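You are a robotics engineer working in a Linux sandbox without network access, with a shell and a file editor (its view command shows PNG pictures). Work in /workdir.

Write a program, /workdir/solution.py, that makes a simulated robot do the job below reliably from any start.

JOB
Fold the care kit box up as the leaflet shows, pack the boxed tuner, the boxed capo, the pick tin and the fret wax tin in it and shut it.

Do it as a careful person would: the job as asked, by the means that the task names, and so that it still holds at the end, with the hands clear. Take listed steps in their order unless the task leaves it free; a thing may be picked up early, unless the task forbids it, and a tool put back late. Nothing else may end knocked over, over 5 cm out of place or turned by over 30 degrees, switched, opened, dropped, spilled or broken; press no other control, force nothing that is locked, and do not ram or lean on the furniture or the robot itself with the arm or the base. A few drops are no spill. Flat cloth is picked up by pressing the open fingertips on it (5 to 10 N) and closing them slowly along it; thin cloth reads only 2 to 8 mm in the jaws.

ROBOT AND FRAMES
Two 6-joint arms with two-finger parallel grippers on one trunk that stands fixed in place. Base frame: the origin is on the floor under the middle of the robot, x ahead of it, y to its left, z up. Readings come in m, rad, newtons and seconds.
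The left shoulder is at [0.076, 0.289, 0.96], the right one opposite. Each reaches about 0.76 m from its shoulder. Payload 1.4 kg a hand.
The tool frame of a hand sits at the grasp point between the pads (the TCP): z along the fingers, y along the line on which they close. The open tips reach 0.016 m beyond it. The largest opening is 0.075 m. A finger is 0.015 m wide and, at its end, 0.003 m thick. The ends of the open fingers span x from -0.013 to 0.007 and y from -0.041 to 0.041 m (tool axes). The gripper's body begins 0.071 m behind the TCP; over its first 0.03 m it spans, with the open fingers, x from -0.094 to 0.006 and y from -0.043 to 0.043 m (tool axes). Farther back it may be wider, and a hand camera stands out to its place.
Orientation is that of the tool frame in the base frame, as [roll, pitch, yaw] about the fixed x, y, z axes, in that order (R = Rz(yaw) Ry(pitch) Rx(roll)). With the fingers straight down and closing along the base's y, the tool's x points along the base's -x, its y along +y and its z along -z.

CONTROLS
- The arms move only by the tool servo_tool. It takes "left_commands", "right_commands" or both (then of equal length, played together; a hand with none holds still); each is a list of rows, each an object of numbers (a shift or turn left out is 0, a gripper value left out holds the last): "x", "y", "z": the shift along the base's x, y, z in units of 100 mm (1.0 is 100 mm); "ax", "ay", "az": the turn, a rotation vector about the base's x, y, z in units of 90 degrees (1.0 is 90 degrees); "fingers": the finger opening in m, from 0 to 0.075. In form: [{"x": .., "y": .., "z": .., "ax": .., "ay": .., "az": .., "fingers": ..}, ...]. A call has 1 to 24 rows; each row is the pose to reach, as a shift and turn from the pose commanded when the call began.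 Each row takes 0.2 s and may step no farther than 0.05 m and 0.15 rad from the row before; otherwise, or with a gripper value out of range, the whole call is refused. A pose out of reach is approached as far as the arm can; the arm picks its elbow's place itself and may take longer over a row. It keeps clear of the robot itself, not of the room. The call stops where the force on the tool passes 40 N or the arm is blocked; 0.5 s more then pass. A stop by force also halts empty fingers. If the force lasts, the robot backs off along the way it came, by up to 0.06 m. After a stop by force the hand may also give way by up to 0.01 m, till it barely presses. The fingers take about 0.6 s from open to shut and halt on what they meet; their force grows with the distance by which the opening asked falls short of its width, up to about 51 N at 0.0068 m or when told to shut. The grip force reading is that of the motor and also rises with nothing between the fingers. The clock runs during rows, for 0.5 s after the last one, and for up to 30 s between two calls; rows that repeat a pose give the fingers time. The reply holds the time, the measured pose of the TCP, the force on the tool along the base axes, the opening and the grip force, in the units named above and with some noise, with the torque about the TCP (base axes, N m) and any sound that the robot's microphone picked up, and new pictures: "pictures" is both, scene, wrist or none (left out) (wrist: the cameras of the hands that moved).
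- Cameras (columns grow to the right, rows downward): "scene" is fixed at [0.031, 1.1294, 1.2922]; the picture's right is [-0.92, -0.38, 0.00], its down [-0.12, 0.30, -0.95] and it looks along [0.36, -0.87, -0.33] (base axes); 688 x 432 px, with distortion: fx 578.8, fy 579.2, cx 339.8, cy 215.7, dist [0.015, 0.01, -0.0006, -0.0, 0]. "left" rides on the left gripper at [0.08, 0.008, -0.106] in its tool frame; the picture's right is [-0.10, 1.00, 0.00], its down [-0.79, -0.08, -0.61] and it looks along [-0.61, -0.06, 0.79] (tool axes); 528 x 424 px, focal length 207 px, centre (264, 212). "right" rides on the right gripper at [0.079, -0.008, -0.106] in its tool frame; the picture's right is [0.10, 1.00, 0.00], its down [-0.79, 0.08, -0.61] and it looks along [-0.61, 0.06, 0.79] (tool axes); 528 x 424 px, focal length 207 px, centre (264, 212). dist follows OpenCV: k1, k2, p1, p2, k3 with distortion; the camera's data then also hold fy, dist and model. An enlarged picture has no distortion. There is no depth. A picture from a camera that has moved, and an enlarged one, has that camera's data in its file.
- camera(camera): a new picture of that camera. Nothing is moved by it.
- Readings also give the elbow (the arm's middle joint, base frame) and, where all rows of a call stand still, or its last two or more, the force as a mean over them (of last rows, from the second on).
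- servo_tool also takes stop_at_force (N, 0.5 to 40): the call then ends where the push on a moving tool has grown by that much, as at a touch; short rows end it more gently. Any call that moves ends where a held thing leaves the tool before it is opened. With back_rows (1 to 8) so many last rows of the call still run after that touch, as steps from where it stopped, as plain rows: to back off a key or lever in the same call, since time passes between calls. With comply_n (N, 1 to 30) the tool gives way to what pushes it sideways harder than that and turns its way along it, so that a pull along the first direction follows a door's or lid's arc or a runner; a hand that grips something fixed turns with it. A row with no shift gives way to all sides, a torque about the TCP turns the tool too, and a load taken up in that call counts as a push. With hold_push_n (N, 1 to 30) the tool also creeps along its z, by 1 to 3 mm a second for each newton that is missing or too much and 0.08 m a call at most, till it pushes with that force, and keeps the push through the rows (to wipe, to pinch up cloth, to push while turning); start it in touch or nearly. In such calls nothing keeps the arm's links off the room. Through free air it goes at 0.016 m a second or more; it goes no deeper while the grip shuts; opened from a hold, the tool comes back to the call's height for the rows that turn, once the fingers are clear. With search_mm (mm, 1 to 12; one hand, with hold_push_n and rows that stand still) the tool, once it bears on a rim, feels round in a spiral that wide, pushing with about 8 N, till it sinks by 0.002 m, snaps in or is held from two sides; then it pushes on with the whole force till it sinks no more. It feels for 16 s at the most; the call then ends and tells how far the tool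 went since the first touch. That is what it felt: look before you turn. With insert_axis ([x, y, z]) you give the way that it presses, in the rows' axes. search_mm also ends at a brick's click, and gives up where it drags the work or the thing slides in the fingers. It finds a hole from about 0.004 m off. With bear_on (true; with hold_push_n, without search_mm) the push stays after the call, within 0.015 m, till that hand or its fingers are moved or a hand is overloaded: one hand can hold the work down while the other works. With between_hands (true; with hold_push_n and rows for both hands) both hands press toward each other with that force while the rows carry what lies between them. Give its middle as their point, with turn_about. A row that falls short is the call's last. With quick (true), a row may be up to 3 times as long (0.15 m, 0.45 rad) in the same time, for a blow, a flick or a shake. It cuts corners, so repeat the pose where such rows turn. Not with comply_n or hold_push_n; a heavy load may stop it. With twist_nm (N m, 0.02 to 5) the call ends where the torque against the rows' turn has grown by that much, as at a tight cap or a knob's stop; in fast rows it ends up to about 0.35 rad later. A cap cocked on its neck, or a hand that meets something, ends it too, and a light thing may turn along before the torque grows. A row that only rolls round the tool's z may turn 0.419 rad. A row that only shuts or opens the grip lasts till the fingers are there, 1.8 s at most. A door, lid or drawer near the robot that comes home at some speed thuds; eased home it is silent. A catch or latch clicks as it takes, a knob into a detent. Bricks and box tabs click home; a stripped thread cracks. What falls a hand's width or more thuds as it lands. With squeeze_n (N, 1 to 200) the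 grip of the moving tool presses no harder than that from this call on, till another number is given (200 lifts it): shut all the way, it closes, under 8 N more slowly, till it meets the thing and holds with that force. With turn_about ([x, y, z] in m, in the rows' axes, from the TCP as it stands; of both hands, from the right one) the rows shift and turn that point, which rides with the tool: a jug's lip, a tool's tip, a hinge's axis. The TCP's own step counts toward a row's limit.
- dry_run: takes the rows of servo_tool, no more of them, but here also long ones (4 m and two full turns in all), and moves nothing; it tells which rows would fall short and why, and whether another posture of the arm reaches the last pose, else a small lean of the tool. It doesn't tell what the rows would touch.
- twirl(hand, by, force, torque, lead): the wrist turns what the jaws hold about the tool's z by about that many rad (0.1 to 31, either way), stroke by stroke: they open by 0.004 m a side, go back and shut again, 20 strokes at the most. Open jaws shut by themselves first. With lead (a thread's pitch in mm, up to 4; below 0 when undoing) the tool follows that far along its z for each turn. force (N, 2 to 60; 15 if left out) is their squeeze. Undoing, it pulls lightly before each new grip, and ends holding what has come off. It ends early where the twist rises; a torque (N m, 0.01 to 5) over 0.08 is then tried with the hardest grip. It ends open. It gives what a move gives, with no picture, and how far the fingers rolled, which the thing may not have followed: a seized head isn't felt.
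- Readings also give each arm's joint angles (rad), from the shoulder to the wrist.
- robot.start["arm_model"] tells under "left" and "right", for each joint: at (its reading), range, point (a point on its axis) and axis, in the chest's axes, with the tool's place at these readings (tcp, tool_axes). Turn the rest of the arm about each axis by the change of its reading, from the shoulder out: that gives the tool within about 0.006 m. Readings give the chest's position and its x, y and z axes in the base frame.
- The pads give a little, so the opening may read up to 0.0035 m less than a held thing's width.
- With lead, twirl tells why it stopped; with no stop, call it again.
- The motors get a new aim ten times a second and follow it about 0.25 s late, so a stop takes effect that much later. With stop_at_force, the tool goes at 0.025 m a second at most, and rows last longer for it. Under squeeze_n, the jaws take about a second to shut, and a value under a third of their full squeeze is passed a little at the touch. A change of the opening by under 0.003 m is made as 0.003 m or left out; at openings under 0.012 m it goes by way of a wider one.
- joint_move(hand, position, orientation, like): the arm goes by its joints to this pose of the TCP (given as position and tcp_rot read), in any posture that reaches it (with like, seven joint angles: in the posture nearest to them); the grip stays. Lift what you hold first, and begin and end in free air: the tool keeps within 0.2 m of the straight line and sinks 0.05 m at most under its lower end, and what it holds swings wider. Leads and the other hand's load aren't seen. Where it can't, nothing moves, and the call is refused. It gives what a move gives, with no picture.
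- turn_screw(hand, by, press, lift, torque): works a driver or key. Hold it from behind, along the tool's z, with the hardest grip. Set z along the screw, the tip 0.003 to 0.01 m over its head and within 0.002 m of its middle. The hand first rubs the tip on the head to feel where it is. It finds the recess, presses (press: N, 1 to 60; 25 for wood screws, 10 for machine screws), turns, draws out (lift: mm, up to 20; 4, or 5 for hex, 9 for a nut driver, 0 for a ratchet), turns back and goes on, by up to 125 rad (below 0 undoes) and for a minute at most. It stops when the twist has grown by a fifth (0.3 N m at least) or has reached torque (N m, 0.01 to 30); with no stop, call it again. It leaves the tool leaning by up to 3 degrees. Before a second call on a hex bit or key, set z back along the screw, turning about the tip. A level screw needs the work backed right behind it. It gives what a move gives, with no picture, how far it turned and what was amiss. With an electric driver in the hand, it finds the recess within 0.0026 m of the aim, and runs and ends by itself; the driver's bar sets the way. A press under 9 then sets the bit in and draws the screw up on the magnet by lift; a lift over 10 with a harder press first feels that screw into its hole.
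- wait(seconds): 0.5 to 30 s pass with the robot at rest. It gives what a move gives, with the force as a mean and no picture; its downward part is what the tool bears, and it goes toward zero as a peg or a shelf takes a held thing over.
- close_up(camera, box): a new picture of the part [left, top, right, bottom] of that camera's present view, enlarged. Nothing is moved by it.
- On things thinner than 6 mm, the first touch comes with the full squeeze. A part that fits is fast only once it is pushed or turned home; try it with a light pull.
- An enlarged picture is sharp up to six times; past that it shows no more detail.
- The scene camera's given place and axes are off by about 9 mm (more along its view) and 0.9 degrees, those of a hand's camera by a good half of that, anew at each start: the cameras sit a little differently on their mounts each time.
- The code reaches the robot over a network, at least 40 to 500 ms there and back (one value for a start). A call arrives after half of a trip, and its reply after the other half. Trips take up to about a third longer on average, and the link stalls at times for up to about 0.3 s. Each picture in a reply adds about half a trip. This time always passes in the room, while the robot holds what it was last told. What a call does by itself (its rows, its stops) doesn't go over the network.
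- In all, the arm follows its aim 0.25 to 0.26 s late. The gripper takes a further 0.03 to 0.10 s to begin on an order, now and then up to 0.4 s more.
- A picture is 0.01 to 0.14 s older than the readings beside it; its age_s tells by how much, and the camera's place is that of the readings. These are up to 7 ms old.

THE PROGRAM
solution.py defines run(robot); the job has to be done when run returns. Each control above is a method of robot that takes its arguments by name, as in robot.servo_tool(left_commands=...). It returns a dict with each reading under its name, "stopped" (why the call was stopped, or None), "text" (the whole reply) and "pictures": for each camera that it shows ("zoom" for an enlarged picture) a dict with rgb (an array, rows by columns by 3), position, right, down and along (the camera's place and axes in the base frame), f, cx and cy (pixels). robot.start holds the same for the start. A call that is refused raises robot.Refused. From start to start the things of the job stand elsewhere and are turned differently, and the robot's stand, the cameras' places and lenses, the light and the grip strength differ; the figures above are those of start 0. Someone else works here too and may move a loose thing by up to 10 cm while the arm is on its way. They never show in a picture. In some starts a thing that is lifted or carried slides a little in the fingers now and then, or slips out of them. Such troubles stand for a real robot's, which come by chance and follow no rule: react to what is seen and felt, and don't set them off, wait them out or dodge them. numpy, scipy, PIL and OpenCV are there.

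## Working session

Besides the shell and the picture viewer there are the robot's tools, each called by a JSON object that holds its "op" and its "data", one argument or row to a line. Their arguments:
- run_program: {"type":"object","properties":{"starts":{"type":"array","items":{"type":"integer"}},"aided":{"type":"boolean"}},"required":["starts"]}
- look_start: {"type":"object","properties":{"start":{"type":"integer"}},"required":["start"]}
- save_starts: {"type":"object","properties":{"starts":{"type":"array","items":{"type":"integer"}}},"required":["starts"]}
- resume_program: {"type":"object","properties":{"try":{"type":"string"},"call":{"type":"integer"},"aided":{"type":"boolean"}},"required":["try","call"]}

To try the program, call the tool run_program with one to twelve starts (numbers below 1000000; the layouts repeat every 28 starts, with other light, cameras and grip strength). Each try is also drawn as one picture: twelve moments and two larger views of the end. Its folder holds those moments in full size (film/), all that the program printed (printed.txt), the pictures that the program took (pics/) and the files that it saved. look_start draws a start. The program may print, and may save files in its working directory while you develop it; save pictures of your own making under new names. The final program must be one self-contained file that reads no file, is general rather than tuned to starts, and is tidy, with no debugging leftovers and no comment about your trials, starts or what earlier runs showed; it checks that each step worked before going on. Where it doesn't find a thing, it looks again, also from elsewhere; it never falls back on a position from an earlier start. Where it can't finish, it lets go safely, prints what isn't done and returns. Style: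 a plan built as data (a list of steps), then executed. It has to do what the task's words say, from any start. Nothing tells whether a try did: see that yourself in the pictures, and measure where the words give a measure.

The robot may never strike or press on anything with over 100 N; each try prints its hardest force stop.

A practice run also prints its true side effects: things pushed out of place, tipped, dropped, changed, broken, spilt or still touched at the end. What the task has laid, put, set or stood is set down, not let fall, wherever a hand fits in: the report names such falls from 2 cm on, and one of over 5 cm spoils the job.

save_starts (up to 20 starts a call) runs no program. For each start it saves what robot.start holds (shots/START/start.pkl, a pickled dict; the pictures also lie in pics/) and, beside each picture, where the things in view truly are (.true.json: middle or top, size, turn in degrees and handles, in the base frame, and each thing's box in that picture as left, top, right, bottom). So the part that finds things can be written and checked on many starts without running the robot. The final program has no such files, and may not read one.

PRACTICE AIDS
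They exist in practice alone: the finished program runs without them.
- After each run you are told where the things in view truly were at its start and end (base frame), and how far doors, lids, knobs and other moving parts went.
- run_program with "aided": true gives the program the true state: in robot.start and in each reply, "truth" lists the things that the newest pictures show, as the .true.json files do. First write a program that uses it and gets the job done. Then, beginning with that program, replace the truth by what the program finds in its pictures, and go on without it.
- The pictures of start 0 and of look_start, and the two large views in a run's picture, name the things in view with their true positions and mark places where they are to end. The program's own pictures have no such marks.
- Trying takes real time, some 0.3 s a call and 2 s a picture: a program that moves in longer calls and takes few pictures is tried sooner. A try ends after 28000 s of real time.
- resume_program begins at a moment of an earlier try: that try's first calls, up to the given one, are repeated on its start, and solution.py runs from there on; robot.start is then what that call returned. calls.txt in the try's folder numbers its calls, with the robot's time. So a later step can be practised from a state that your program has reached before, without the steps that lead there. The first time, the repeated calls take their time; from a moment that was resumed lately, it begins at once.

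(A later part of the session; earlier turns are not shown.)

```bash
cd /workdir && wc -l src/* && cat src/a_math.py src/b_card.py
```

```text
   98 src/a_math.py
  109 src/b_card.py
  227 src/c_see.py
  137 src/d_rig.py
  173 src/e_job.py
  304 src/f_fold.py
  138 src/g_pack.py
   57 src/h_plan.py
 1243 total
"""Folds the care kit box, packs the four goods in it and shuts it."""
import copy
import heapq
import itertools
from collections import namedtuple
import cv2
import numpy as np
from scipy.spatial import ConvexHull
from scipy.spatial.distance import cdist
from scipy.spatial.transform import Rotation,Slerp
SIDE={'left':1,'right':-1}
OTHER={'left':'right','right':'left'}
X,Y,Z=np.eye(3)
DOWN=np.diag([-1.,1.,-1.])
TABLE_Z=0.74
BOARD_Z=0.753
BOARD_HALF=np.array([0.17,0.39])
HALF=0.0015
TIP=0.016
OPEN=0.075
class Trouble(Exception):
    """A step could not be done."""
def vec(*a): return np.array(a,float)
def cos(degrees): return np.cos(np.radians(degrees))
def sin(degrees): return np.sin(np.radians(degrees))
def corners(*values): return np.array(list(itertools.product(*values)),float)
def unit(v): return v/np.linalg.norm(v)
def rot(v):
    """Rotation matrix of a rotation vector."""
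    x,y,z=v; a=(x*x+y*y+z*z)**0.5
    if a<1e-12: return np.eye(3)
    K=np.array([[0,-z,y],[z,0,-x],[-y,x,0]])/a
    return np.eye(3)+np.sin(a)*K+(1-np.cos(a))*K@K
def turn(axis,degrees): return rot(np.asarray(axis)*np.radians(degrees))
def rotvec(R): return Rotation.from_matrix(R).as_rotvec()
def heading(direction): return np.degrees(np.arctan2(direction[1],direction[0]))
def hand_axes(yaw,lean_x=0,lean_y=0):
    """Fingers down, yawed about the vertical, the wrist leaning so many degrees toward +x and +y."""
    return rot(np.radians([-lean_y,lean_x,0]))@turn(Z,yaw)@DOWN
def solve(residuals,x,sigma,scale,prior=0,rounds=3):
    """Robust Gauss-Newton fit with a Gaussian prior; gives the parameters, residuals and standard deviations."""
    for _ in range(rounds):
        r=residuals(x); J=np.array([(residuals(x+d)-r)*1e3 for d in np.diag(sigma)*1e-3]).T
        w=1/(1+(r/scale)**2)**2/scale**2; H=J.T@(J*w[:,None])+np.eye(len(x))
        x=x-sigma*np.linalg.solve(H,J.T@(w*r)+(x-prior)/sigma)
    return x,residuals(x),np.sqrt(np.diag(np.linalg.inv(H)))*sigma
JOINT_LOW=vec(-2.583,-1.535,0.035,-1.535,0.035,-2.059)
JOINT_HIGH=vec(3.019,2.059,3.054,1.535,3.106,2.059)
WRIST=vec(-0.044,0,-0.1663)
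STIFF=vec(300,345,350,25,14,14)
GIVE=vec(0.28,0.46,0.24,0.18,0.05,0.23)
FLEX=vec(0.001,0.0012,0.0016,0.0125,0.022,0.01)
DEAD=np.radians([0.15,0.35,0.35,0.45,0.45,0.5])
def inverse(h,p,R):
    """Joint angles for a tool pose, and how far they stay from the arm's limits."""
    s=SIDE[h]; W=p+R@WRIST-vec(0.06,0.3*s,0.96); a=np.arctan2(W[1],W[0]); M=rot(-a*Z)@R@DOWN
    tilt=-np.arcsin(np.clip(M[1,2],-1,1)); pitch=np.arctan2(M[0,2],M[2,2]); roll=np.arctan2(M[1,0],M[1,1])
    u=np.hypot(W[0],W[1])-0.02+0.074*np.sin(pitch); v=W[2]+0.074*np.cos(pitch)
    upper,fore=0.264,np.hypot(0.245,0.06); d=np.hypot(u,v)
    bend=np.arccos(np.clip((d*d-upper**2-fore**2)/(2*upper*fore),-1,1))
    shoulder=np.arctan2(u,v)-np.arctan2(fore*np.sin(bend),upper+fore*np.cos(bend)); elbow=bend+np.arctan2(0.06,0.245)
    q=vec(-s*a,shoulder,elbow,pitch-shoulder-elbow+np.pi,np.pi/2+s*tilt,s*roll)
    return q,min(np.min(q-JOINT_LOW),np.min(JOINT_HIGH-q),(upper+fore-d)*10)
def chain(h,q):
    """Tool pose, and the joints' axes and places, at these joint angles."""
    s=SIDE[h]; A=rot(-s*q[0]*Z); foot=vec(0.06,0.3*s,0.96); shoulder=foot+A[:,0]*0.02
    elbow=shoulder+A@rot(q[1]*Y)[:,2]*0.264; knuckle=elbow+A@rot((q[1]+q[2]-np.pi/2)*Y)@[0.245,0,0.06]
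    B=A@rot((q[1]+q[2]+q[3]-np.pi)*Y); wrist=knuckle-B[:,2]*0.074
    C=B@rot(s*(q[4]-np.pi/2)*X); R=C@rot(s*q[5]*Z)@DOWN
    return wrist-R@WRIST,R,np.array([-s*Z,A[:,1],A[:,1],A[:,1],s*B[:,0],s*C[:,2]]),np.array([foot,shoulder,elbow,knuckle,wrist,wrist])
def torques(h,q,force,at):
    """Joint torques of a force at a point given in tool axes."""
    p,R,axes,joints=chain(h,q)
    return np.sum(axes*np.cross(p+R@at-joints,force),1)
def weight_torques(h,q):
    """Joint torques of the arm's own weight."""
    p,R,axes,j=chain(h,q); out=np.zeros(6)
    for last,mass,at in((2,1.4,(j[1]+j[2])/2),(3,1.0,(j[2]+j[3])/2),(3,0.45,j[3]),(4,0.4,j[4]),(6,0.8,p+R@[-0.03,0,-0.1])):
        out[:last]+=np.sum(axes*np.cross(at-j,-9.81*mass*Z),1)[:last]
    return out
class Arm:
    """How an arm's true pose differs from its readings: joint offsets, a shift, and its camera's mount and lens."""
    SIGMA=np.r_[0.01,0.012,0.012,0.05,0.03,0.045,0.014,0.005,0.005,[0.004]*3,[0.007]*3,0.005]
    PRIOR=np.r_[0,-0.017,0,0.02,0,0,0.008,np.zeros(8),0.004]
    def __init__(self,h): self.h=h; self.x=self.PRIOR.copy(); self.board_tint=vec(0,-0.12)
    def bent(self,q,command):
        """Joint angles with the give under the arm's weight and under the load that the servo error tells."""
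        e=q-command
        return q+FLEX*weight_torques(self.h,q)+GIVE*(e-np.clip(e,-DEAD,DEAD))
    def pose(self,bent,x=None):
        x=self.x if x is None else x
        p,R=chain(self.h,bent+x[:6])[:2]
        return p+x[6:9],R
    def aim(self,p,R,force,at):
        """Joint readings at which the tool truly stands at p, R, and the commands for it to exert the force there."""
        q,margin=inverse(self.h,p-self.x[6:9],R); lead=torques(self.h,q,force,at)/STIFF
        q=q-self.x[:6]-FLEX*weight_torques(self.h,q)+GIVE*lead
        return q,q+lead,margin
def both_sides(points): return list(points)+[(-x,y) for x,y in reversed(points)]
class Panel:
    """A flat part of the blank; its outline is in the axes of the unfolded blank."""
    def __init__(self,parent,crease,outward,outline):
        self.parent=parent; self.outline=np.c_[np.array(outline)/1000,np.zeros(len(outline))]
        self.crease=vec(*crease,0)/1000; self.outward=vec(*outward,0); self.axis=np.cross(self.outward,Z)
        points,normals=[],[]
        for a,b in zip(self.outline,np.roll(self.outline,-1,0)):
            n=int(np.linalg.norm(b-a)/0.005)
            points+=[a+(b-a)*(i+0.5)/n for i in range(n)]; normals+=[unit(np.cross(b-a,Z))]*n
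        self.points,self.normals=np.array(points),np.array(normals)
        self.bounds=ConvexHull(self.outline[:,:2]).equations
    def covers(self,points,margin=0.0): return (points[:,:2]@self.bounds[:,:2].T+self.bounds[:,2]<margin).all(1)
def make_panels():
    """The blank in mm: x across it, y toward the front wall, origin in the middle of the base."""
    P={'base':Panel(None,(0,0),(0,1),both_sides([(86.5,-76.6),(86.5,76.5)])),
       'W':Panel('base',(0,76.5),(0,1),both_sides([(86.8,76.5),(86.8,124.6)])),
       'T':Panel('W',(0,124.6),(0,1),both_sides([(83,124.6),(83,131.6)])),
       'I':Panel('T',(0,131.6),(0,1),both_sides([(81.7,131.6),(81.7,177),(64,177),(62,180),(31,180),(29,177)])),
       'B':Panel('base',(0,-76.6),(0,-1),both_sides([(86.5,-124.6),(86.5,-76.6)])),
       'L':Panel('B',(0,-124.6),(0,-1),both_sides([(83,-268),(83,-124.6)])),
       'LF':Panel('L',(0,-267.8),(0,-1),both_sides([(65.5,-307.8),(77.5,-267.8)]))}
    wing=[(82,-261.5),(122,-246),(122,-174.5),(113.6,-158.3),(106.3,-146.3),(98,-137.7),(90,-132.7),(82,-131.3)]
    for n,s in(('F',1),('N',-1)):
        def mirrored(points,s=s): return [(s*x,y) for x,y in points][::s]
        P[n]=Panel('base',(s*86.5,0),(s,0),mirrored([(86.5,-73.6),(134.4,-73.6),(134.4,73.6),(86.5,73.6)]))
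        P[n+'F']=Panel(n,(0,73.2),(0,1),mirrored([(89.5,73.2),(132.5,73.2),(132.5,113.5),(122,133.1),(89.5,133.1)]))
        P[n+'B']=Panel(n,(0,-73.2),(0,-1),mirrored([(89.5,-129.3),(122.5,-129.3),(132.5,-109),(132.5,-73.2),(89.5,-73.2)]))
        P[n+'W']=Panel('L',(s*82,0),(s,0),mirrored(wing))
    return P
PANELS=make_panels()
LOCKED={'W':90,'T':80,'I':99,'F':89,'N':89,'FF':90,'NF':90}
def panel_frames(R,t,angles):
    """For every panel, the rotation and shift from the unfolded blank's axes into the room."""
    frames={'base':(R,t)}
    for name,panel in PANELS.items():
        if panel.parent:
            R,t=frames[panel.parent]; fold=turn(panel.axis,angles.get(name,0))
            frames[name]=(R@fold,t+R@(panel.crease-fold@panel.crease))
    return frames
def placed(frames,names,points):
    out=np.empty_like(points)
    for name in set(names):
        k=names==name; out[k]=points[k]@frames[name][0].T+frames[name][1]
    return out
def flat_outline():
    """Points and normals of the flat blank's outline, at the board's level."""
    points=np.concatenate([panel.points for panel in PANELS.values()]); normals=np.concatenate([panel.normals for panel in PANELS.values()])
    outer=~np.any([panel.covers(points+normals*0.008,0.002) for panel in PANELS.values()],0)
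    return points[outer][::3]+Z*BOARD_Z,normals[outer][::3]
class Swing:
    """The plane in which a flap turns, so many mm along its crease."""
    def __init__(self,frames,name,along):
        panel=PANELS[name]; R,t=frames[panel.parent]
        self.origin=t+R@(panel.crease+np.abs(panel.axis)*along/1000); self.out,self.up,self.axis=R@panel.outward,R[:,2],R@panel.axis
    def ray(self,angle): return self.out*cos(angle)+self.up*sin(angle)
    def way(self,angle): return self.ray(angle+90)
    def back(self,angle,radius): return self.origin+self.ray(angle)*radius-self.way(angle)*HALF
class Board:
    """The packing board, which lies on the table."""
    def __init__(self,x,y,yaw): self.yaw,self.R,self.t=yaw,turn(Z,yaw),vec(x,y,0)
    def local(self,points): return (points-self.t)@self.R
    def beyond(self,points):
        """How far points lie outside the board's edge; below zero over the board."""
        return np.max(np.abs(self.local(points)[...,:2])-BOARD_HALF,-1)
    def level(self,points,margin=0.0): return np.where(self.beyond(points)<margin,BOARD_Z,TABLE_Z)
    def leaflet_gap(self,balls):
        """How far the balls stay from the place behind the board where the leaflet leans."""
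        x,y,z=self.local(balls[:,:3]).T
        return np.min(np.maximum(0.18+0.45*(z-TABLE_Z)-0.9*x,np.abs(y)-0.25)-balls[:,3])
    def outline(self,camera):
        """Points and normals of the board's edge as a camera sees it, in the board's axes."""
        along=np.linspace(-0.95,0.95,20); eye=self.local(camera.t); points,normals=[],[]
        for normal in(X,-X,Y,-Y):
            edge=(normal+np.outer(along,np.cross(Z,normal)))*vec(*BOARD_HALF,0)
            points.append(edge+Z*(TABLE_Z if (eye-edge[0])@normal>0 else BOARD_Z)); normals+=[normal]*len(along)
        return np.concatenate(points),np.array(normals)
    def rests(self,point,solid):
        """Heights and tips with which a solid can rest here: on the board, on the table, or leaning on the edge."""
        local=self.local(point); k=np.argmax(np.abs(local[:2])-BOARD_HALF); out=self.R[:,k]*np.sign(local[k])
        beyond,reach,high=self.beyond(point),np.max(solid@out),np.max(solid[:,2])
        if beyond<0.005: yield BOARD_Z+high,np.eye(3)
        if beyond>reach-0.005: yield TABLE_Z+high,np.eye(3)
        if -0.002<beyond<reach+0.006:
            slope=min(0.6,(BOARD_Z-TABLE_Z)/(reach+max(0,beyond-0.3*high)))
            yield TABLE_Z+reach*slope+high*np.sqrt(1-slope**2),rot(np.cross(Z,out)*np.arcsin(slope))
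class Good:
    """One of the things to pack: its size in mm, how much a tint speaks for it, and its pose once it has been seen."""
    def __init__(self,name,size,colour):
        self.name,self.half,self.colour=name,vec(*size)/2000,colour; self.round=size[0]==size[1]; self.p,self.R=None,np.eye(3)
        ring=[(cos(a),sin(a)) for a in range(0,360,10)] if self.round else corners((1,-1),(1,-1))
        self.solid=np.array([(x,y,z) for x,y in ring for z in(1,-1)])*self.half
        self.radius=np.hypot(*self.solid[0,:2])
    def points(self): return self.p+self.solid@self.R.T
    def postures(self):
        """Ways for the good to lie on a level top, and how unlikely they are."""
        yaws=[turn(Z,a) for a in range(0,180,30)]
        if self.round: return [(0,np.eye(3))]+[(0.5,yaw@turn(X,90)) for yaw in yaws]
        return [(0,yaw) for yaw in yaws]+[(0.5,yaw@turn(axis,90)) for yaw in yaws for axis in(X,Y)]
    def gap(self,balls):
        local=np.abs((balls[:,:3]-self.p)@self.R)
        if self.round: local=np.c_[np.hypot(local[:,0],local[:,1]),np.zeros(len(local)),local[:,2]]
        return np.min(np.linalg.norm(np.maximum(local-self.half,0),axis=1)-balls[:,3])
def make_goods():
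    goods=[Good('boxed tuner',(60,42,22),lambda red,blue:np.minimum(blue,-1.5*red)/0.2),
           Good('boxed capo',(66,36,18),lambda red,blue:(red+0.8*blue)/0.2),
           Good('pick tin',(48,48,17),lambda red,blue:(-blue-0.22)/0.2),
           Good('fret wax tin',(44,44,18),lambda red,blue:(-red-np.maximum(blue,0))/0.13)]
    return {good.name:good for good in goods}
```

```bash
cd /workdir && cat src/c_see.py
```

```text
class Camera:
    """A pinhole camera; the columns of R are the picture's right, its down, and the way it looks."""
    def __init__(self,R,t,f,centre): self.R,self.t,self.f,self.centre=R,t,f,centre
    def moved(self,x): return Camera(rot(x[3:6])@self.R,self.t+x[:3],self.f,self.centre)
    def carried(self,p,R): return Camera(R@self.R,p+R@self.t,self.f,self.centre)
    def local(self,points): return (points-self.t)@self.R
    def pixels(self,points):
        q=self.local(points)
        return q[...,:2]/np.maximum(q[...,2:],1e-3)*self.f+self.centre
    def rays(self,uv): return np.c_[(uv-self.centre)/self.f,np.ones(len(uv))]@self.R.T
    def on_level(self,uv,z):
        """Where the rays through these pixels meet the level z."""
        rays=self.rays(uv)
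        return self.t+rays*(z-self.t[2])/np.minimum(rays[:,2:],-1e-3)
    def fill_hull(self,image,points):
        points=points[self.local(points)[:,2]>0.01]
        if len(points)>2: cv2.fillConvexPoly(image,cv2.convexHull(np.round(np.clip(self.pixels(points),-4000,4000)).astype(np.int32)),1)
def hand_solids(opening):
    """Convex solids, in tool axes, that together cover a gripper."""
    sections=[(0,-0.011,0.003),(0.028,-0.033,0.008),(0.055,-0.06,0.018),(0.072,-0.093,0.022)]
    solids=[corners((-0.093,0.005),(-0.045,0.045),(-0.058,-0.088)),corners((-0.075,-0.013),(-0.03,0.03),(-0.088,-0.2))]
    for s in(1,-1):
        rings=[corners((back,0.005),(s*opening/2,s*(opening/2+thick)),[TIP-up]) for up,back,thick in sections]
        solids+=[np.r_[rings[0],rings[1]],np.concatenate(rings[1:])]
    return solids
def sample(image,uv,outside=None):
    """An image's values at a grid of pixels; beyond its border the given value, or else the nearest one."""
    if not uv.size: return np.zeros(uv.shape[:-1])
    uv=np.clip(uv,-9999,9999).astype(np.float32); border={'borderMode':cv2.BORDER_REPLICATE} if outside is None else {'borderValue':outside}
    return cv2.remap(image,uv[...,0],uv[...,1],cv2.INTER_LINEAR,**border)
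def falls(image,uv,normals,reach):
    """How steeply an image falls along the normals, at each whole pixel within reach of the points."""
    profile=sample(image,uv[:,None]+np.arange(-reach-1,reach+2)[:,None]*normals[:,None])
    return profile[:,:-2]-profile[:,2:]
def peaks(strength):
    """For each row, the offset of its peak from its middle, the nearer peaks being preferred, and its height."""
    reach=strength.shape[1]//2; steps=np.arange(1-reach,reach)
    k=np.argmax(strength[:,1:-1]*(1-0.4*(steps/(reach-1))**2),1); i=np.arange(len(k))
    a,b,c=strength[i,k],strength[i,k+1],strength[i,k+2]
    return steps[k]+np.clip(0.5*(a-c)/np.minimum(a-2*b+c,-1e-6),-1,1),b
class View:
    """A hand camera's picture with the arms' state at that moment."""
    def __init__(self,arm,picture,read,bent,opening,other):
        self.arm,self.bent,self.opening,self.other=arm,bent,opening,other
        self.rgb=np.asarray(picture['rgb']); self.shape=self.rgb.shape[:2]; p,R=read
        axes=np.array([picture['right'],picture['down'],picture['along']]).T
        self.mount=Camera(R.T@axes,R.T@(picture['position']-p),picture['f'],vec(picture['cx'],picture['cy'])-0.5)
        smooth=cv2.GaussianBlur(self.rgb.astype(np.float32),(0,0),0.7)
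        self.warmth=np.log((smooth[...,0]+15)/(smooth[...,2]+15)); self.light=np.log(smooth.sum(2)+60)
        self.tint=np.log((smooth[...,::2]+5)/(smooth[...,1:2]+5))
    def on_tool(self,x=None):
        x=self.arm.x if x is None else x
        camera=self.mount.moved(x[9:15]); camera.f*=1+x[15]
        return camera
    def camera(self,x=None): return self.on_tool(x).carried(*self.arm.pose(self.bent,x))
    def hidden(self,grow=4,solids=()):
        """Mask of the picture's border and of what the two hands, and these solids in the room, cover."""
        own=np.pad(np.zeros(np.subtract(self.shape,2),np.uint8),1,constant_values=1); far=np.zeros_like(own); p,R,opening=self.other
        for solid in hand_solids(self.opening): self.on_tool().fill_hull(own,solid)
        for solid in solids: self.camera().fill_hull(far,solid)
        for solid in hand_solids(opening)+[corners((-0.02,0.1),(-0.02,0.02),(-0.1,-0.13))]: self.camera().fill_hull(far,p+solid@R.T)
        return np.float32(cv2.dilate(own,None,iterations=grow)|cv2.dilate(far,None,iterations=grow+3))
    def finger_edges(self):
        """Points on the outlines of the open fingers' ends: in tool axes, where they show, and their normals."""
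        camera=self.on_tool(); up=np.arange(0.002,0.026,0.002); n=len(up); half=self.opening/2; found=[]
        shifts=corners(range(-26,27),range(-26,27))[:,None]
        for s in(1,-1):
            outer=np.c_[np.full(n,0.005),s*(half+0.0032+0.18*up),TIP-up]; inner=np.c_[-0.01-0.7*up,np.full(n,s*(half+0.0011)),TIP-up]
            points=np.r_[outer,inner,[[0.005,s*(half+0.0012),TIP]]]; uv=camera.pixels(points)
            a,b=unit(uv[n-1]-uv[0]),unit(uv[2*n-1]-uv[n])
            normals=np.array([[s*a[1],-s*a[0]]]*n+[[-s*b[1],s*b[0]]]*n+[[0,-1]])
            score=np.clip(sample(self.light,uv+shifts+2*normals)-sample(self.light,uv+shifts-2*normals),-0.5,0.5)
            uv=uv+shifts[np.argmax(score.mean(1)+0.15*score[:,-1])]
            offset,size=peaks(-falls(self.light,uv,normals,4)); ok=size>0.15
            found.append((points[ok],(uv+offset[:,None]*normals)[ok],normals[ok]))
        return [np.concatenate(part) for part in zip(*found)]
def clear_of(hidden,uv): return sample(hidden,uv[None],1.0)[0]==0
def misses(camera,points,seen,normals): return np.sum((camera.pixels(points)-seen)*normals,1)
def card_depth(camera,frames,uv):
    """The depth at which each pixel's ray first meets the card."""
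    rays=camera.rays(uv); depth=np.full(len(uv),np.inf)
    for name,(R,t) in frames.items():
        eye,ways=(camera.t-t)@R,rays@R; far=-eye[2]/(ways[:,2]+1e-12)
        hit=(far>0)&(far<depth)&PANELS[name].covers(eye+ways*far[:,None],0.0005); depth[hit]=far[hit]
    return depth
class Edges(namedtuple('Edges','names points uv normals on_board')):
    """Points of the card's edges: panels, unfolded places, pixels, normals there, and whether the board lies behind."""
    def only(self,chosen): return Edges(*(part[chosen] for part in self))
    def misses(self,camera,frames): return misses(camera,placed(frames,self.names,self.points),self.uv,self.normals)
    def contrast(self,view,reach):
        """How much each pixel near the points looks like the edge; one is a plain edge."""
        warmth,light=(falls(image,self.uv,self.normals,reach) for image in(view.warmth,view.light))
        return np.where(self.on_board[:,None],warmth/0.08,np.maximum(np.abs(light)/0.14,np.abs(warmth)/0.1))
    def matched(self,view,reach):
        """The points that have an edge of the picture within reach, with the pixels of these edges."""
        offset,size=peaks(self.contrast(view,reach+1))
        return self._replace(uv=self.uv+offset[:,None]*self.normals).only(size>0.6)
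def card_edges(camera,frames,hidden,board=None,panels=PANELS):
    """The edges of these panels that the camera sees against something farther away."""
    parts=[]
    for name in panels:
        panel=PANELS[name]; R,t=frames[name]; flat=panel.points+Z*HALF*np.sign((camera.t-t)@R[:,2])
        parts.append(([name]*len(flat),flat,flat@R.T+t,panel.normals@R.T*0.001,np.cross(Z,panel.normals)@R.T*0.001))
    names,points,room,out,along=map(np.concatenate,zip(*parts)); uv=camera.pixels(room); depth=camera.local(room)[:,2]
    normals=(camera.pixels(room+along)-uv)[:,::-1]*[1,-1]; length=np.linalg.norm(normals,axis=1)+1e-9
    normals*=(np.sign(np.sum(normals*(camera.pixels(room+out)-uv),1))/length)[:,None]
    behind=card_depth(camera,frames,np.concatenate([uv+d*normals for d in(-1,4,7)])).reshape(3,-1)-depth
    shows=(depth>0.04)&(length>0.25)&(behind[0]>-0.003)&(behind[1:].min(0)>0.014)&clear_of(hidden,uv)&clear_of(hidden,uv+4*normals)
    bare=np.isinf(behind[1:].min(0))
    if board:
        beyond=board.beyond(camera.on_level(uv+3*normals,BOARD_Z)); shows&=~bare|(np.abs(beyond-0.003)>0.006); bare&=beyond<0
    return Edges(names,points,uv,normals,bare).only(shows)
def best_place(views,outlines,guess,spans,steps,width,polarity=1):
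    """The score and the place (x, y, yaw) near a guess at which outlines (points, normals) best part warm from cold."""
    xs,ys,yaws=(middle+np.arange(-span,span+step/2,step) for middle,span,step in zip(guess,spans,steps))
    shifts=corners(xs,ys,[0])[:,None]; places=[]
    images=[np.where(view.hidden(10),np.float32(np.nan),cv2.GaussianBlur(view.warmth,(0,0),width*250)) for view in views]
    for yaw in yaws:
        score=np.zeros(len(shifts))
        for view,image,(points,normals) in zip(views,images,outlines):
            inner,outer=(sample(image,view.camera().pixels(shifts+(points+s*width*normals)@turn(Z,yaw).T),np.nan) for s in(-1,1))
            score+=np.nansum(np.clip(polarity*(inner-outer),-0.2,0.2),1)/max(len(points),40)/len(views)
        places.append((score.max(),(*shifts[np.argmax(score),0,:2],yaw)))
    return max(places)
def search_board(views,near):
    """The packing board, and how well it shows."""
    place=(*near,0)
    for spans,steps,width in(((0.13,0.24,8),(0.012,0.012,4),0.012),((0.014,0.014,3),(0.002,0.002,0.75),0.004)):
        score,place=best_place(views,[Board(*place).outline(view.camera()) for view in views],place,spans,steps,width,-1)
    return Board(*place),score
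def align(view,frames):
    """Finds the flat blank's edges in a picture whose aim may be some degrees off; None where too few show."""
    start=view.camera(); hidden=view.hidden(10); edges=card_edges(start,frames,hidden)
    if len(edges.uv)<25: return None
    room=placed(frames,edges.names,edges.points); soft=cv2.GaussianBlur(view.warmth,(0,0),2.5); steps=np.arange(-8,9)
    def score(x):
        uv=start.moved(x).pixels(room)[None]
        return np.clip(sample(soft,uv-5*edges.normals)-sample(soft,uv+5*edges.normals),-0.3,0.3).mean()
    x=max((np.r_[0,0,0,start.R@np.radians(w)] for w in corners(steps,steps,steps[::2]*0.7)),key=score)
    for reach in(14,10,7,5,3,3):
        edges=card_edges(start.moved(x),frames,hidden); found=edges.matched(view,reach)
        if len(found.uv)<20: return None
        x,r,_=solve(lambda y:found.misses(start.moved(y),frames),x,np.r_[[0.015]*3,[0.07]*3],reach/3)
    found=found.only(np.abs(r)<1.2)
    return found if len(found.uv)>max(20,0.55*len(edges.uv)) else None
def calibrate(arms,shots,place):
    """Fits both arms' errors and the flat blank's place (x, y, yaw) to the shots (view, card edges, finger edges)."""
    def residuals(x):
        R,t=turn(Z,x[34]),vec(x[32],x[33],BOARD_Z+HALF); out=[]
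        for view,edges,fingers in shots:
            own=x[:16] if view.arm.h=='left' else x[16:32]
            out+=[misses(view.camera(own),edges.points@R.T+t,edges.uv,edges.normals)*0.4,misses(view.on_tool(own),*fingers)]
        return np.concatenate(out)
    x=np.r_[arms['left'].x,arms['right'].x,place]; prior=np.r_[Arm.PRIOR,Arm.PRIOR,place]
    for scale in(30,8,2,1): x,r,_=solve(residuals,x,np.r_[Arm.SIGMA,Arm.SIGMA,0.05,0.05,10],scale,prior,2)
    arms['left'].x,arms['right'].x=x[:16],x[16:32]
    for arm in arms.values():
        arm.board_tint=np.median(np.concatenate([sample(view.tint,(edges.uv+7*edges.normals)[None])[0] for view,edges,_ in shots if view.arm is arm]),0)
    return x[32:],np.median(np.abs(r))
def find_good(good,view,board,hidden):
    """The poses that explain patches of the good's colour in a picture, each with its misfit in mm."""
    camera=view.camera(); ways=np.array([(cos(a),sin(a)) for a in range(0,360,10)]); found=[]
    colour=good.colour(*np.moveaxis(view.tint-view.arm.board_tint,2,0))
    mask=cv2.morphologyEx(np.uint8((colour>1)&(view.hidden(1)==0)),cv2.MORPH_OPEN,None)
    count,labels=cv2.connectedComponents(cv2.dilate(mask,None,iterations=2)); labels*=mask
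    for k in np.flatnonzero(np.bincount(labels.ravel(),minlength=count)[1:]>60)+1:
        patch=np.argwhere(labels==k)[:,::-1]; outer=patch[np.argmax(patch@ways.T,0)]; level=camera.on_level(outer,BOARD_Z+0.012)
        middle=(level.min(0)+level.max(0))/2; size=cv2.contourArea(np.float32(level[:,:2]))/good.radius**2
        free=clear_of(hidden,outer+3*ways); reach=np.sum(outer*ways,1)+1.2
        if not 0.6<size<8 or free.sum()<18 or board.beyond(middle)>0.17: continue
        def fit(doubt,p,R):
            def residuals(x): return (np.max(camera.pixels(p+x[:3]+good.solid@(rot(x[3:])@R).T)@ways.T,0)-reach)[free]
            x=np.zeros(6)
            for scale in(10,3,1.5): x,r,_=solve(residuals,x,vec(0.02,0.02,0.0004,0.012,0.012,0.5),scale,rounds=2)
            return doubt+np.minimum(np.abs(r),4).mean()*camera.local(p)[2]/camera.f*1000,p+x[:3],rot(x[3:])@R
        level_fits=[fit(doubt,vec(*middle[:2],board.level(middle,0.01)+np.abs(R[2])@good.half),R)+(doubt,R) for doubt,R in good.postures()]
        _,p,R,doubt,posture=min(level_fits,key=lambda f:f[0]); R=turn(Z,np.degrees(rotvec(R@posture.T)[2]))@posture
        found.append(min((fit(doubt,vec(*p[:2],z),tip@R) for z,tip in board.rests(p,good.solid@R.T)),key=lambda f:f[0]))
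    return found
def family(name):
    """A panel and all that hang on it."""
    return [name]+[member for child,panel in PANELS.items() if panel.parent==name for member in family(child)]
class CardFit:
    """The box's place and fold angles, fitted to some pictures whose cameras may each be slightly off."""
    def __init__(self,views,board,solids,place,angles):
        self.views,self.board,self.place,self.angles=views,board,vec(*place),dict(angles)
        self.cameras=[view.camera() for view in views]; self.masks=[view.hidden(4,solids) for view in views]
    def frames(self,place=None,**angles):
        x,y,yaw=self.place if place is None else place
        return panel_frames(turn(Z,yaw),vec(x,y,BOARD_Z+HALF),{**self.angles,**angles})
    def edges(self,panels,**angles):
        frames=self.frames(**angles)
        return [card_edges(camera,frames,mask,self.board,panels) for camera,mask in zip(self.cameras,self.masks)]
    def support(self,panels,**angles):
        """For each point of these panels' edges, how well the pictures bear it out, from 0 to 1."""
        return np.concatenate([np.clip(edges.contrast(view,1).max(1),0,1) for view,edges in zip(self.views,self.edges(panels,**angles))])
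    def score(self,panels,**angles): return np.sum(self.support(panels,**angles)-0.5)
    def quality(self,panels):
        support=self.support(panels)
        return support.sum()/(len(support)+3)
    def scan(self,name,span):
        """Takes the angle, up to span from the present one, that the pictures bear out best where no other edge lies."""
        start=self.angles[name]; tried=np.arange(max(-4,start-span),min(start+span,116),2.0); moving=family(name)
        rest=copy.copy(self); rest.masks=[mask.copy() for mask in self.masks]
        for mask,edges in zip(rest.masks,self.edges([other for other in PANELS if other not in moving])):
            for uv in edges.uv.round().astype(int).tolist(): cv2.circle(mask,uv,3,1,-1)
        self.angles[name]=max(tried,key=lambda a:rest.score(moving,**{name:a})-abs(a-start)*0.05)
    def refine(self,panels,loose,shift,reaches):
        """Fits the place, the cameras and the loose angles to the edges of these panels."""
        place,cameras,angles=self.place,self.cameras,self.angles; count=3+6*len(cameras)
        sigma=np.r_[shift,shift,shift*400,[0.001,0.001,0.001,0.005,0.005,0.005]*len(cameras),[4]*len(loose)]; x=np.zeros(len(sigma))
        def state(x):
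            return place+x[:3],[c.moved(d) for c,d in zip(cameras,x[3:count].reshape(-1,6))],{**angles,**{n:angles[n]+d for n,d in zip(loose,x[count:])}}
        def residuals(x):
            place,cameras,angles=state(x); frames=self.frames(place,**angles)
            return np.concatenate([edges.misses(camera,frames)*np.where(edges.on_board,0.6,0.3) for edges,camera in zip(found,cameras)])
        for reach in reaches:
            found=[edges.matched(view,reach) for view,edges in zip(self.views,self.edges(panels))]
            x=solve(residuals,x,sigma,reach/5,rounds=2)[0]; self.place,self.cameras,self.angles=state(x)
    def search(self,panels,span):
        """Looks for the box anywhere within span of its last place."""
        R,t=turn(Z,self.place[2]),vec(*self.place[:2],0); outlines=[]
        for camera,edges in zip(self.cameras,self.edges(panels)):
            edges=edges.only(edges.on_board); room=placed(self.frames(),edges.names,edges.points)
            normals=camera.on_level(edges.uv+edges.normals,BOARD_Z)-camera.on_level(edges.uv,BOARD_Z)
            outlines.append((((room-t)@R)[::2],(normals@R/np.linalg.norm(normals,axis=1)[:,None])[::2]))
        self.place=vec(*best_place(self.views,outlines,self.place,(span,span,span*250),(span/16,span/16,span*30),span/16+0.002)[1])
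```

```bash
cd /workdir && cat src/d_rig.py
```

```text
class Goal:
    """A true tool pose with an opening, and a force that the tool is to exert at a point in its own axes."""
    def __init__(self,p,R,opening,force=(0,0,0),at=(0,0,TIP)):
        self.p,self.R,self.opening,self.force,self.at=np.array(p,float),R,opening,np.array(force,float),np.array(at,float)
    def but(self,**changes): return Goal(**{**vars(self),**changes})
    def shifted(self,d): return self.but(p=self.p+d)
    def eased(self): return self.but(force=(0,0,0))
    def raised(self,height): return self.eased().shifted(Z*height)
    def backed(self,distance): return self.eased().shifted(-self.R[:,2]*distance)
    def toward(self,o,u):
        def mix(a,b): return a+(b-a)*u
        return Goal(mix(self.p,o.p),rot(rotvec(o.R@self.R.T)*u)@self.R,o.opening,mix(self.force,o.force),mix(self.at,o.at))
    def gap(self,o): return np.linalg.norm(o.p-self.p)+0.001*np.linalg.norm(o.force-self.force),np.linalg.norm(rotvec(o.R@self.R.T))
def finger_end(R,opening,finger):
    """In tool axes, the lowest spot on the end of one finger (+1 or -1 along the tool's y, 0 for the middle)."""
    return vec(-0.002-0.006*np.tanh(R[2,0]*12),finger*opening/2,TIP)
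def tip_goal(point,R,opening=0.0,finger=0,force=(0,0,0)):
    """The goal that puts a finger's end at a point."""
    at=finger_end(R,opening,finger)
    return Goal(point-R@at,R,opening,force,at)
class Rig:
    """Both arms, moved and read in true coordinates."""
    def __init__(self,robot):
        self.robot,self.reply=robot,robot.start; self.arms={h:Arm(h) for h in SIDE}
        self.command={h:self.read(h) for h in SIDE}; self.trim={h:np.zeros(6) for h in SIDE}
        self.goal={h:Goal(*self.pose(h),OPEN) for h in SIDE}; self.carrying=False; self.heard=''
    def read(self,h): return np.array(self.reply[h+'_position']),Rotation.from_euler('xyz',self.reply[h+'_tcp_rot']).as_matrix()
    def opening(self,h): return self.reply[h+'_opening']
    def force(self,h): return np.linalg.norm(self.reply[h+'_contact_force'])
    def bent(self,h): return self.arms[h].bent(inverse(h,*self.read(h))[0],inverse(h,*self.command[h])[0])
    def pose(self,h): return self.arms[h].pose(self.bent(h))
    def tip(self,h,finger=0):
        p,R=self.pose(h)
        return p+R@finger_end(R,self.opening(h),finger)
    def view(self,h):
        """The hand camera's picture of the last reply, or else a new one."""
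        pictures=self.reply.get('pictures') or {}
        picture=pictures[h] if h in pictures else self.robot.camera(camera=h)['pictures'][h]
        return View(self.arms[h],picture,self.read(h),self.bent(h),self.opening(h),(*self.pose(OTHER[h]),self.opening(OTHER[h])))
    def wait(self,seconds):
        self.reply=self.robot.wait(seconds=seconds); self.heard+=str(self.reply.get('heard',''))
    def row(self,h,goal,trim):
        _,command,margin=self.arms[h].aim(goal.p,goal.R,goal.force,goal.at)
        if margin<0: raise Trouble(f'the {h} hand cannot reach {goal.p.round(3)}')
        return (*chain(h,command+trim)[:2],goal.opening)
    def move(self,step=0.035,hold=1,look=False,squeeze=None,**paths):
        """Takes each named hand through its goal or list of goals; step is the way made in one row."""
        paths={h:[self.goal[h]]+(g if isinstance(g,list) else [g]) for h,g in paths.items()}; rows={h:[] for h in paths}
        for i in range(1,max(map(len,paths.values()))):
            legs={h:(g[min(i-1,len(g)-1)],g[min(i,len(g)-1)]) for h,g in paths.items()}
            n=max(1,*(int(np.ceil(max(a.gap(b)[0]/step,a.gap(b)[1]/min(0.13,step*8)))) for a,b in legs.values()))
            for h,(a,b) in legs.items():
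                for j in range(1,n+1):
                    self.trim[h]=self.trim[h]*max(0,1-a.gap(b)[0]/n/0.03)
                    rows[h].append(self.row(h,a.toward(b,j/n),self.trim[h]))
        for h in paths: self.goal[h]=paths[h][-1]
        return self.play(rows,hold,look,squeeze)
    def settle(self,*hands,look=False):
        """Takes out what the joints' friction has left of the way to the goals."""
        for h in hands:
            g=self.goal[h]; error=self.arms[h].aim(g.p,g.R,g.force,g.at)[0]-inverse(h,*self.read(h))[0]
            self.trim[h]=self.trim[h]+np.clip(error,-0.03,0.03)*0.8
        return self.play({h:[self.row(h,self.goal[h],self.trim[h])] for h in hands},1,look,None)
    def follow(self,limit=20,within=0.003,loose=vec(0,0,0),**goals):
        """Takes loaded fingertips to their goals, making up for what the load bends the arms, but not along loose."""
        self.goal.update(goals)
        for _ in range(4):
            self.play({h:[self.row(h,g,self.trim[h])] for h,g in goals.items()},1,False,None); there=True
            if max(map(self.force,goals))>limit: return False
            for h,g in goals.items():
                p,R=self.pose(h); miss=g.p+g.R@g.at-p-R@g.at; left=loose*(miss@loose)
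                error=inverse(h,g.p-left,g.R)[0]-inverse(h,p,R)[0]
                self.trim[h]=self.trim[h]+np.clip(error,-0.03,0.03)*0.7
                there&=np.linalg.norm(miss-left)<within and np.abs(error).max()<0.04
            if there: break
        return True
    def play(self,rows,hold,look,squeeze):
        """Sends rows of commanded poses, split where they step too far; tells whether they all ran."""
        last={h:(*self.command[h],None) for h in rows}; fine={h:[] for h in rows}
        for poses in zip(*rows.values()):
            legs={h:(Goal(*last[h]),Goal(*pose)) for h,pose in zip(rows,poses)}
            n=max(1,*(int(np.ceil(max(a.gap(b)[0]/0.048,a.gap(b)[1]/0.145))) for a,b in legs.values()))
            for h,(a,b) in legs.items(): fine[h]+=[a.toward(b,(j+1)/n) for j in range(n)]
            last=dict(zip(rows,poses))
        for goals in fine.values(): goals+=[goals[-1]]*hold
        count=max(map(len,fine.values())); first=0
        while first<count:
            call={'pictures':'wrist'} if look and first+24>=count else {}
            if squeeze: call['squeeze_n']=squeeze
            for h,goals in fine.items():
                p,R=self.command[h]
                call[h+'_commands']=[dict(zip(('x','y','z','ax','ay','az','fingers'),map(float,np.r_[(g.p-p)*10,rotvec(g.R@R.T)*2/np.pi,np.clip(g.opening,0,OPEN)]))) for g in goals[first:first+24]]
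            self.reply=self.robot.servo_tool(**call); why=self.reply['stopped']; self.heard+=str(self.reply.get('heard',''))
            if why or any('reach' in key for key in self.reply):
                for h in fine: self.command[h]=self.read(h)
                if why and 'left the tool' in why and not self.carrying:
                    done=int(why.split('row ')[1].split()[0].strip(':')) if 'row ' in why else 24
                    return self.play({h:[(g.p,g.R,g.opening) for g in goals[min(first+done,count)-1:]] for h,goals in fine.items()},0,look,squeeze)
                for h in fine: self.trim[h]=np.zeros(6); self.goal[h]=Goal(*self.pose(h),self.goal[h].opening)
                raise Trouble(why or 'an arm fell short of its path')
            for h,goals in fine.items(): g=goals[first:first+24][-1]; self.command[h]=(g.p,g.R)
            first+=24
def finger_balls():
    """Balls (x, y beyond the pad, z, radius) that fill one finger."""
    balls=[]
    for up in np.arange(0.0015,0.07,0.007):
        back=np.interp(up,[0,0.02,0.055,0.07],[-0.011,-0.027,-0.06,-0.09]); r=np.interp(up,[0,0.028,0.065],[0.0015,0.0036,0.01])
        balls+=[(x,r,TIP-up,r) for x in np.linspace(back+r,0.005-r,int((0.005-back)/(0.006+r))+1)]
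    return np.array(balls)
FINGER=finger_balls()
PALM=np.array([(x,y,-0.073,0.017) for x in(-0.08,-0.056,-0.032,-0.008) for y in(-0.03,0,0.03)]+[(-0.044,0,z,0.03) for z in(-0.1,-0.125,-0.15,-0.175)]+[(0.086,0,-0.115,0.026)]+[(x,0,-0.115,0.012) for x in(0,0.02,0.04,0.06)])
def arm_balls(h,goal):
    """Balls (place and radius) that fill an arm, the fingers' first, and how far the joints stay from their limits."""
    q,margin=inverse(h,goal.p,goal.R); _,_,axes,(_,shoulder,elbow,knuckle,wrist,_)=chain(h,q)
    hand=np.concatenate([FINGER*[1,s,1,1]+[0,s*goal.opening/2,0,0] for s in(1,-1)]+[PALM]); hand[:,:3]=hand[:,:3]@goal.R.T+goal.p
    motor=axes[4]*SIDE[h]; fore=elbow+rot(-axes[1]*0.74)@(knuckle-elbow)*0.28
    rods=((shoulder,elbow,0.04,8),(fore,knuckle,0.04,8),(knuckle-axes[3]*0.02,knuckle+axes[3]*0.02,0.034,2),(wrist+motor*0.035,wrist+motor*0.066,0.033,2),(knuckle,wrist+motor*0.035,0.027,3))
    return np.concatenate([hand]+[np.c_[np.linspace(a,b,n),np.full(n,r)] for a,b,r,n in rods]),margin
def platform_gap(balls):
    beyond=np.maximum(np.c_[balls[:,0]-0.162,np.abs(balls[:,1])-0.43,np.abs(balls[:,2]-0.839)-0.029],0)
    return np.min(np.linalg.norm(beyond,axis=1)-balls[:,3])
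def ball_gap(a,b): return np.min(cdist(a[:,:3],b[:,:3])-a[:,3:]-b[:,3])
def card_gap(balls,frames,skip=()):
    gaps=[1]
    for name,(R,t) in frames.items():
        if name not in skip:
            local=(balls[:,:3]-t)@R; outline=PANELS[name].outline
            gaps.append(np.min(np.linalg.norm(local-np.clip(local,outline.min(0),outline.max(0)),axis=1)-balls[:,3])-HALF)
    return min(gaps)
def joint_path(h,a,b,step):
    """Goals from a to b along which the joints turn evenly."""
    qa,qb=inverse(h,a.p,a.R)[0],inverse(h,b.p,b.R)[0]; n=int(np.abs(qb-qa).max()/step)+1
    return [Goal(*chain(h,qa+(qb-qa)*(i+1)/n)[:2],b.opening) for i in range(n)]
def lifted(h,goal,height):
    """A goal raised toward a height as far as the arm reaches."""
    goals=(goal.raised(z-goal.p[2]) for z in np.arange(height,goal.p[2],-0.012))
    return next((g for g in goals if inverse(h,g.p,g.R)[1]>0.08),goal.eased())
```

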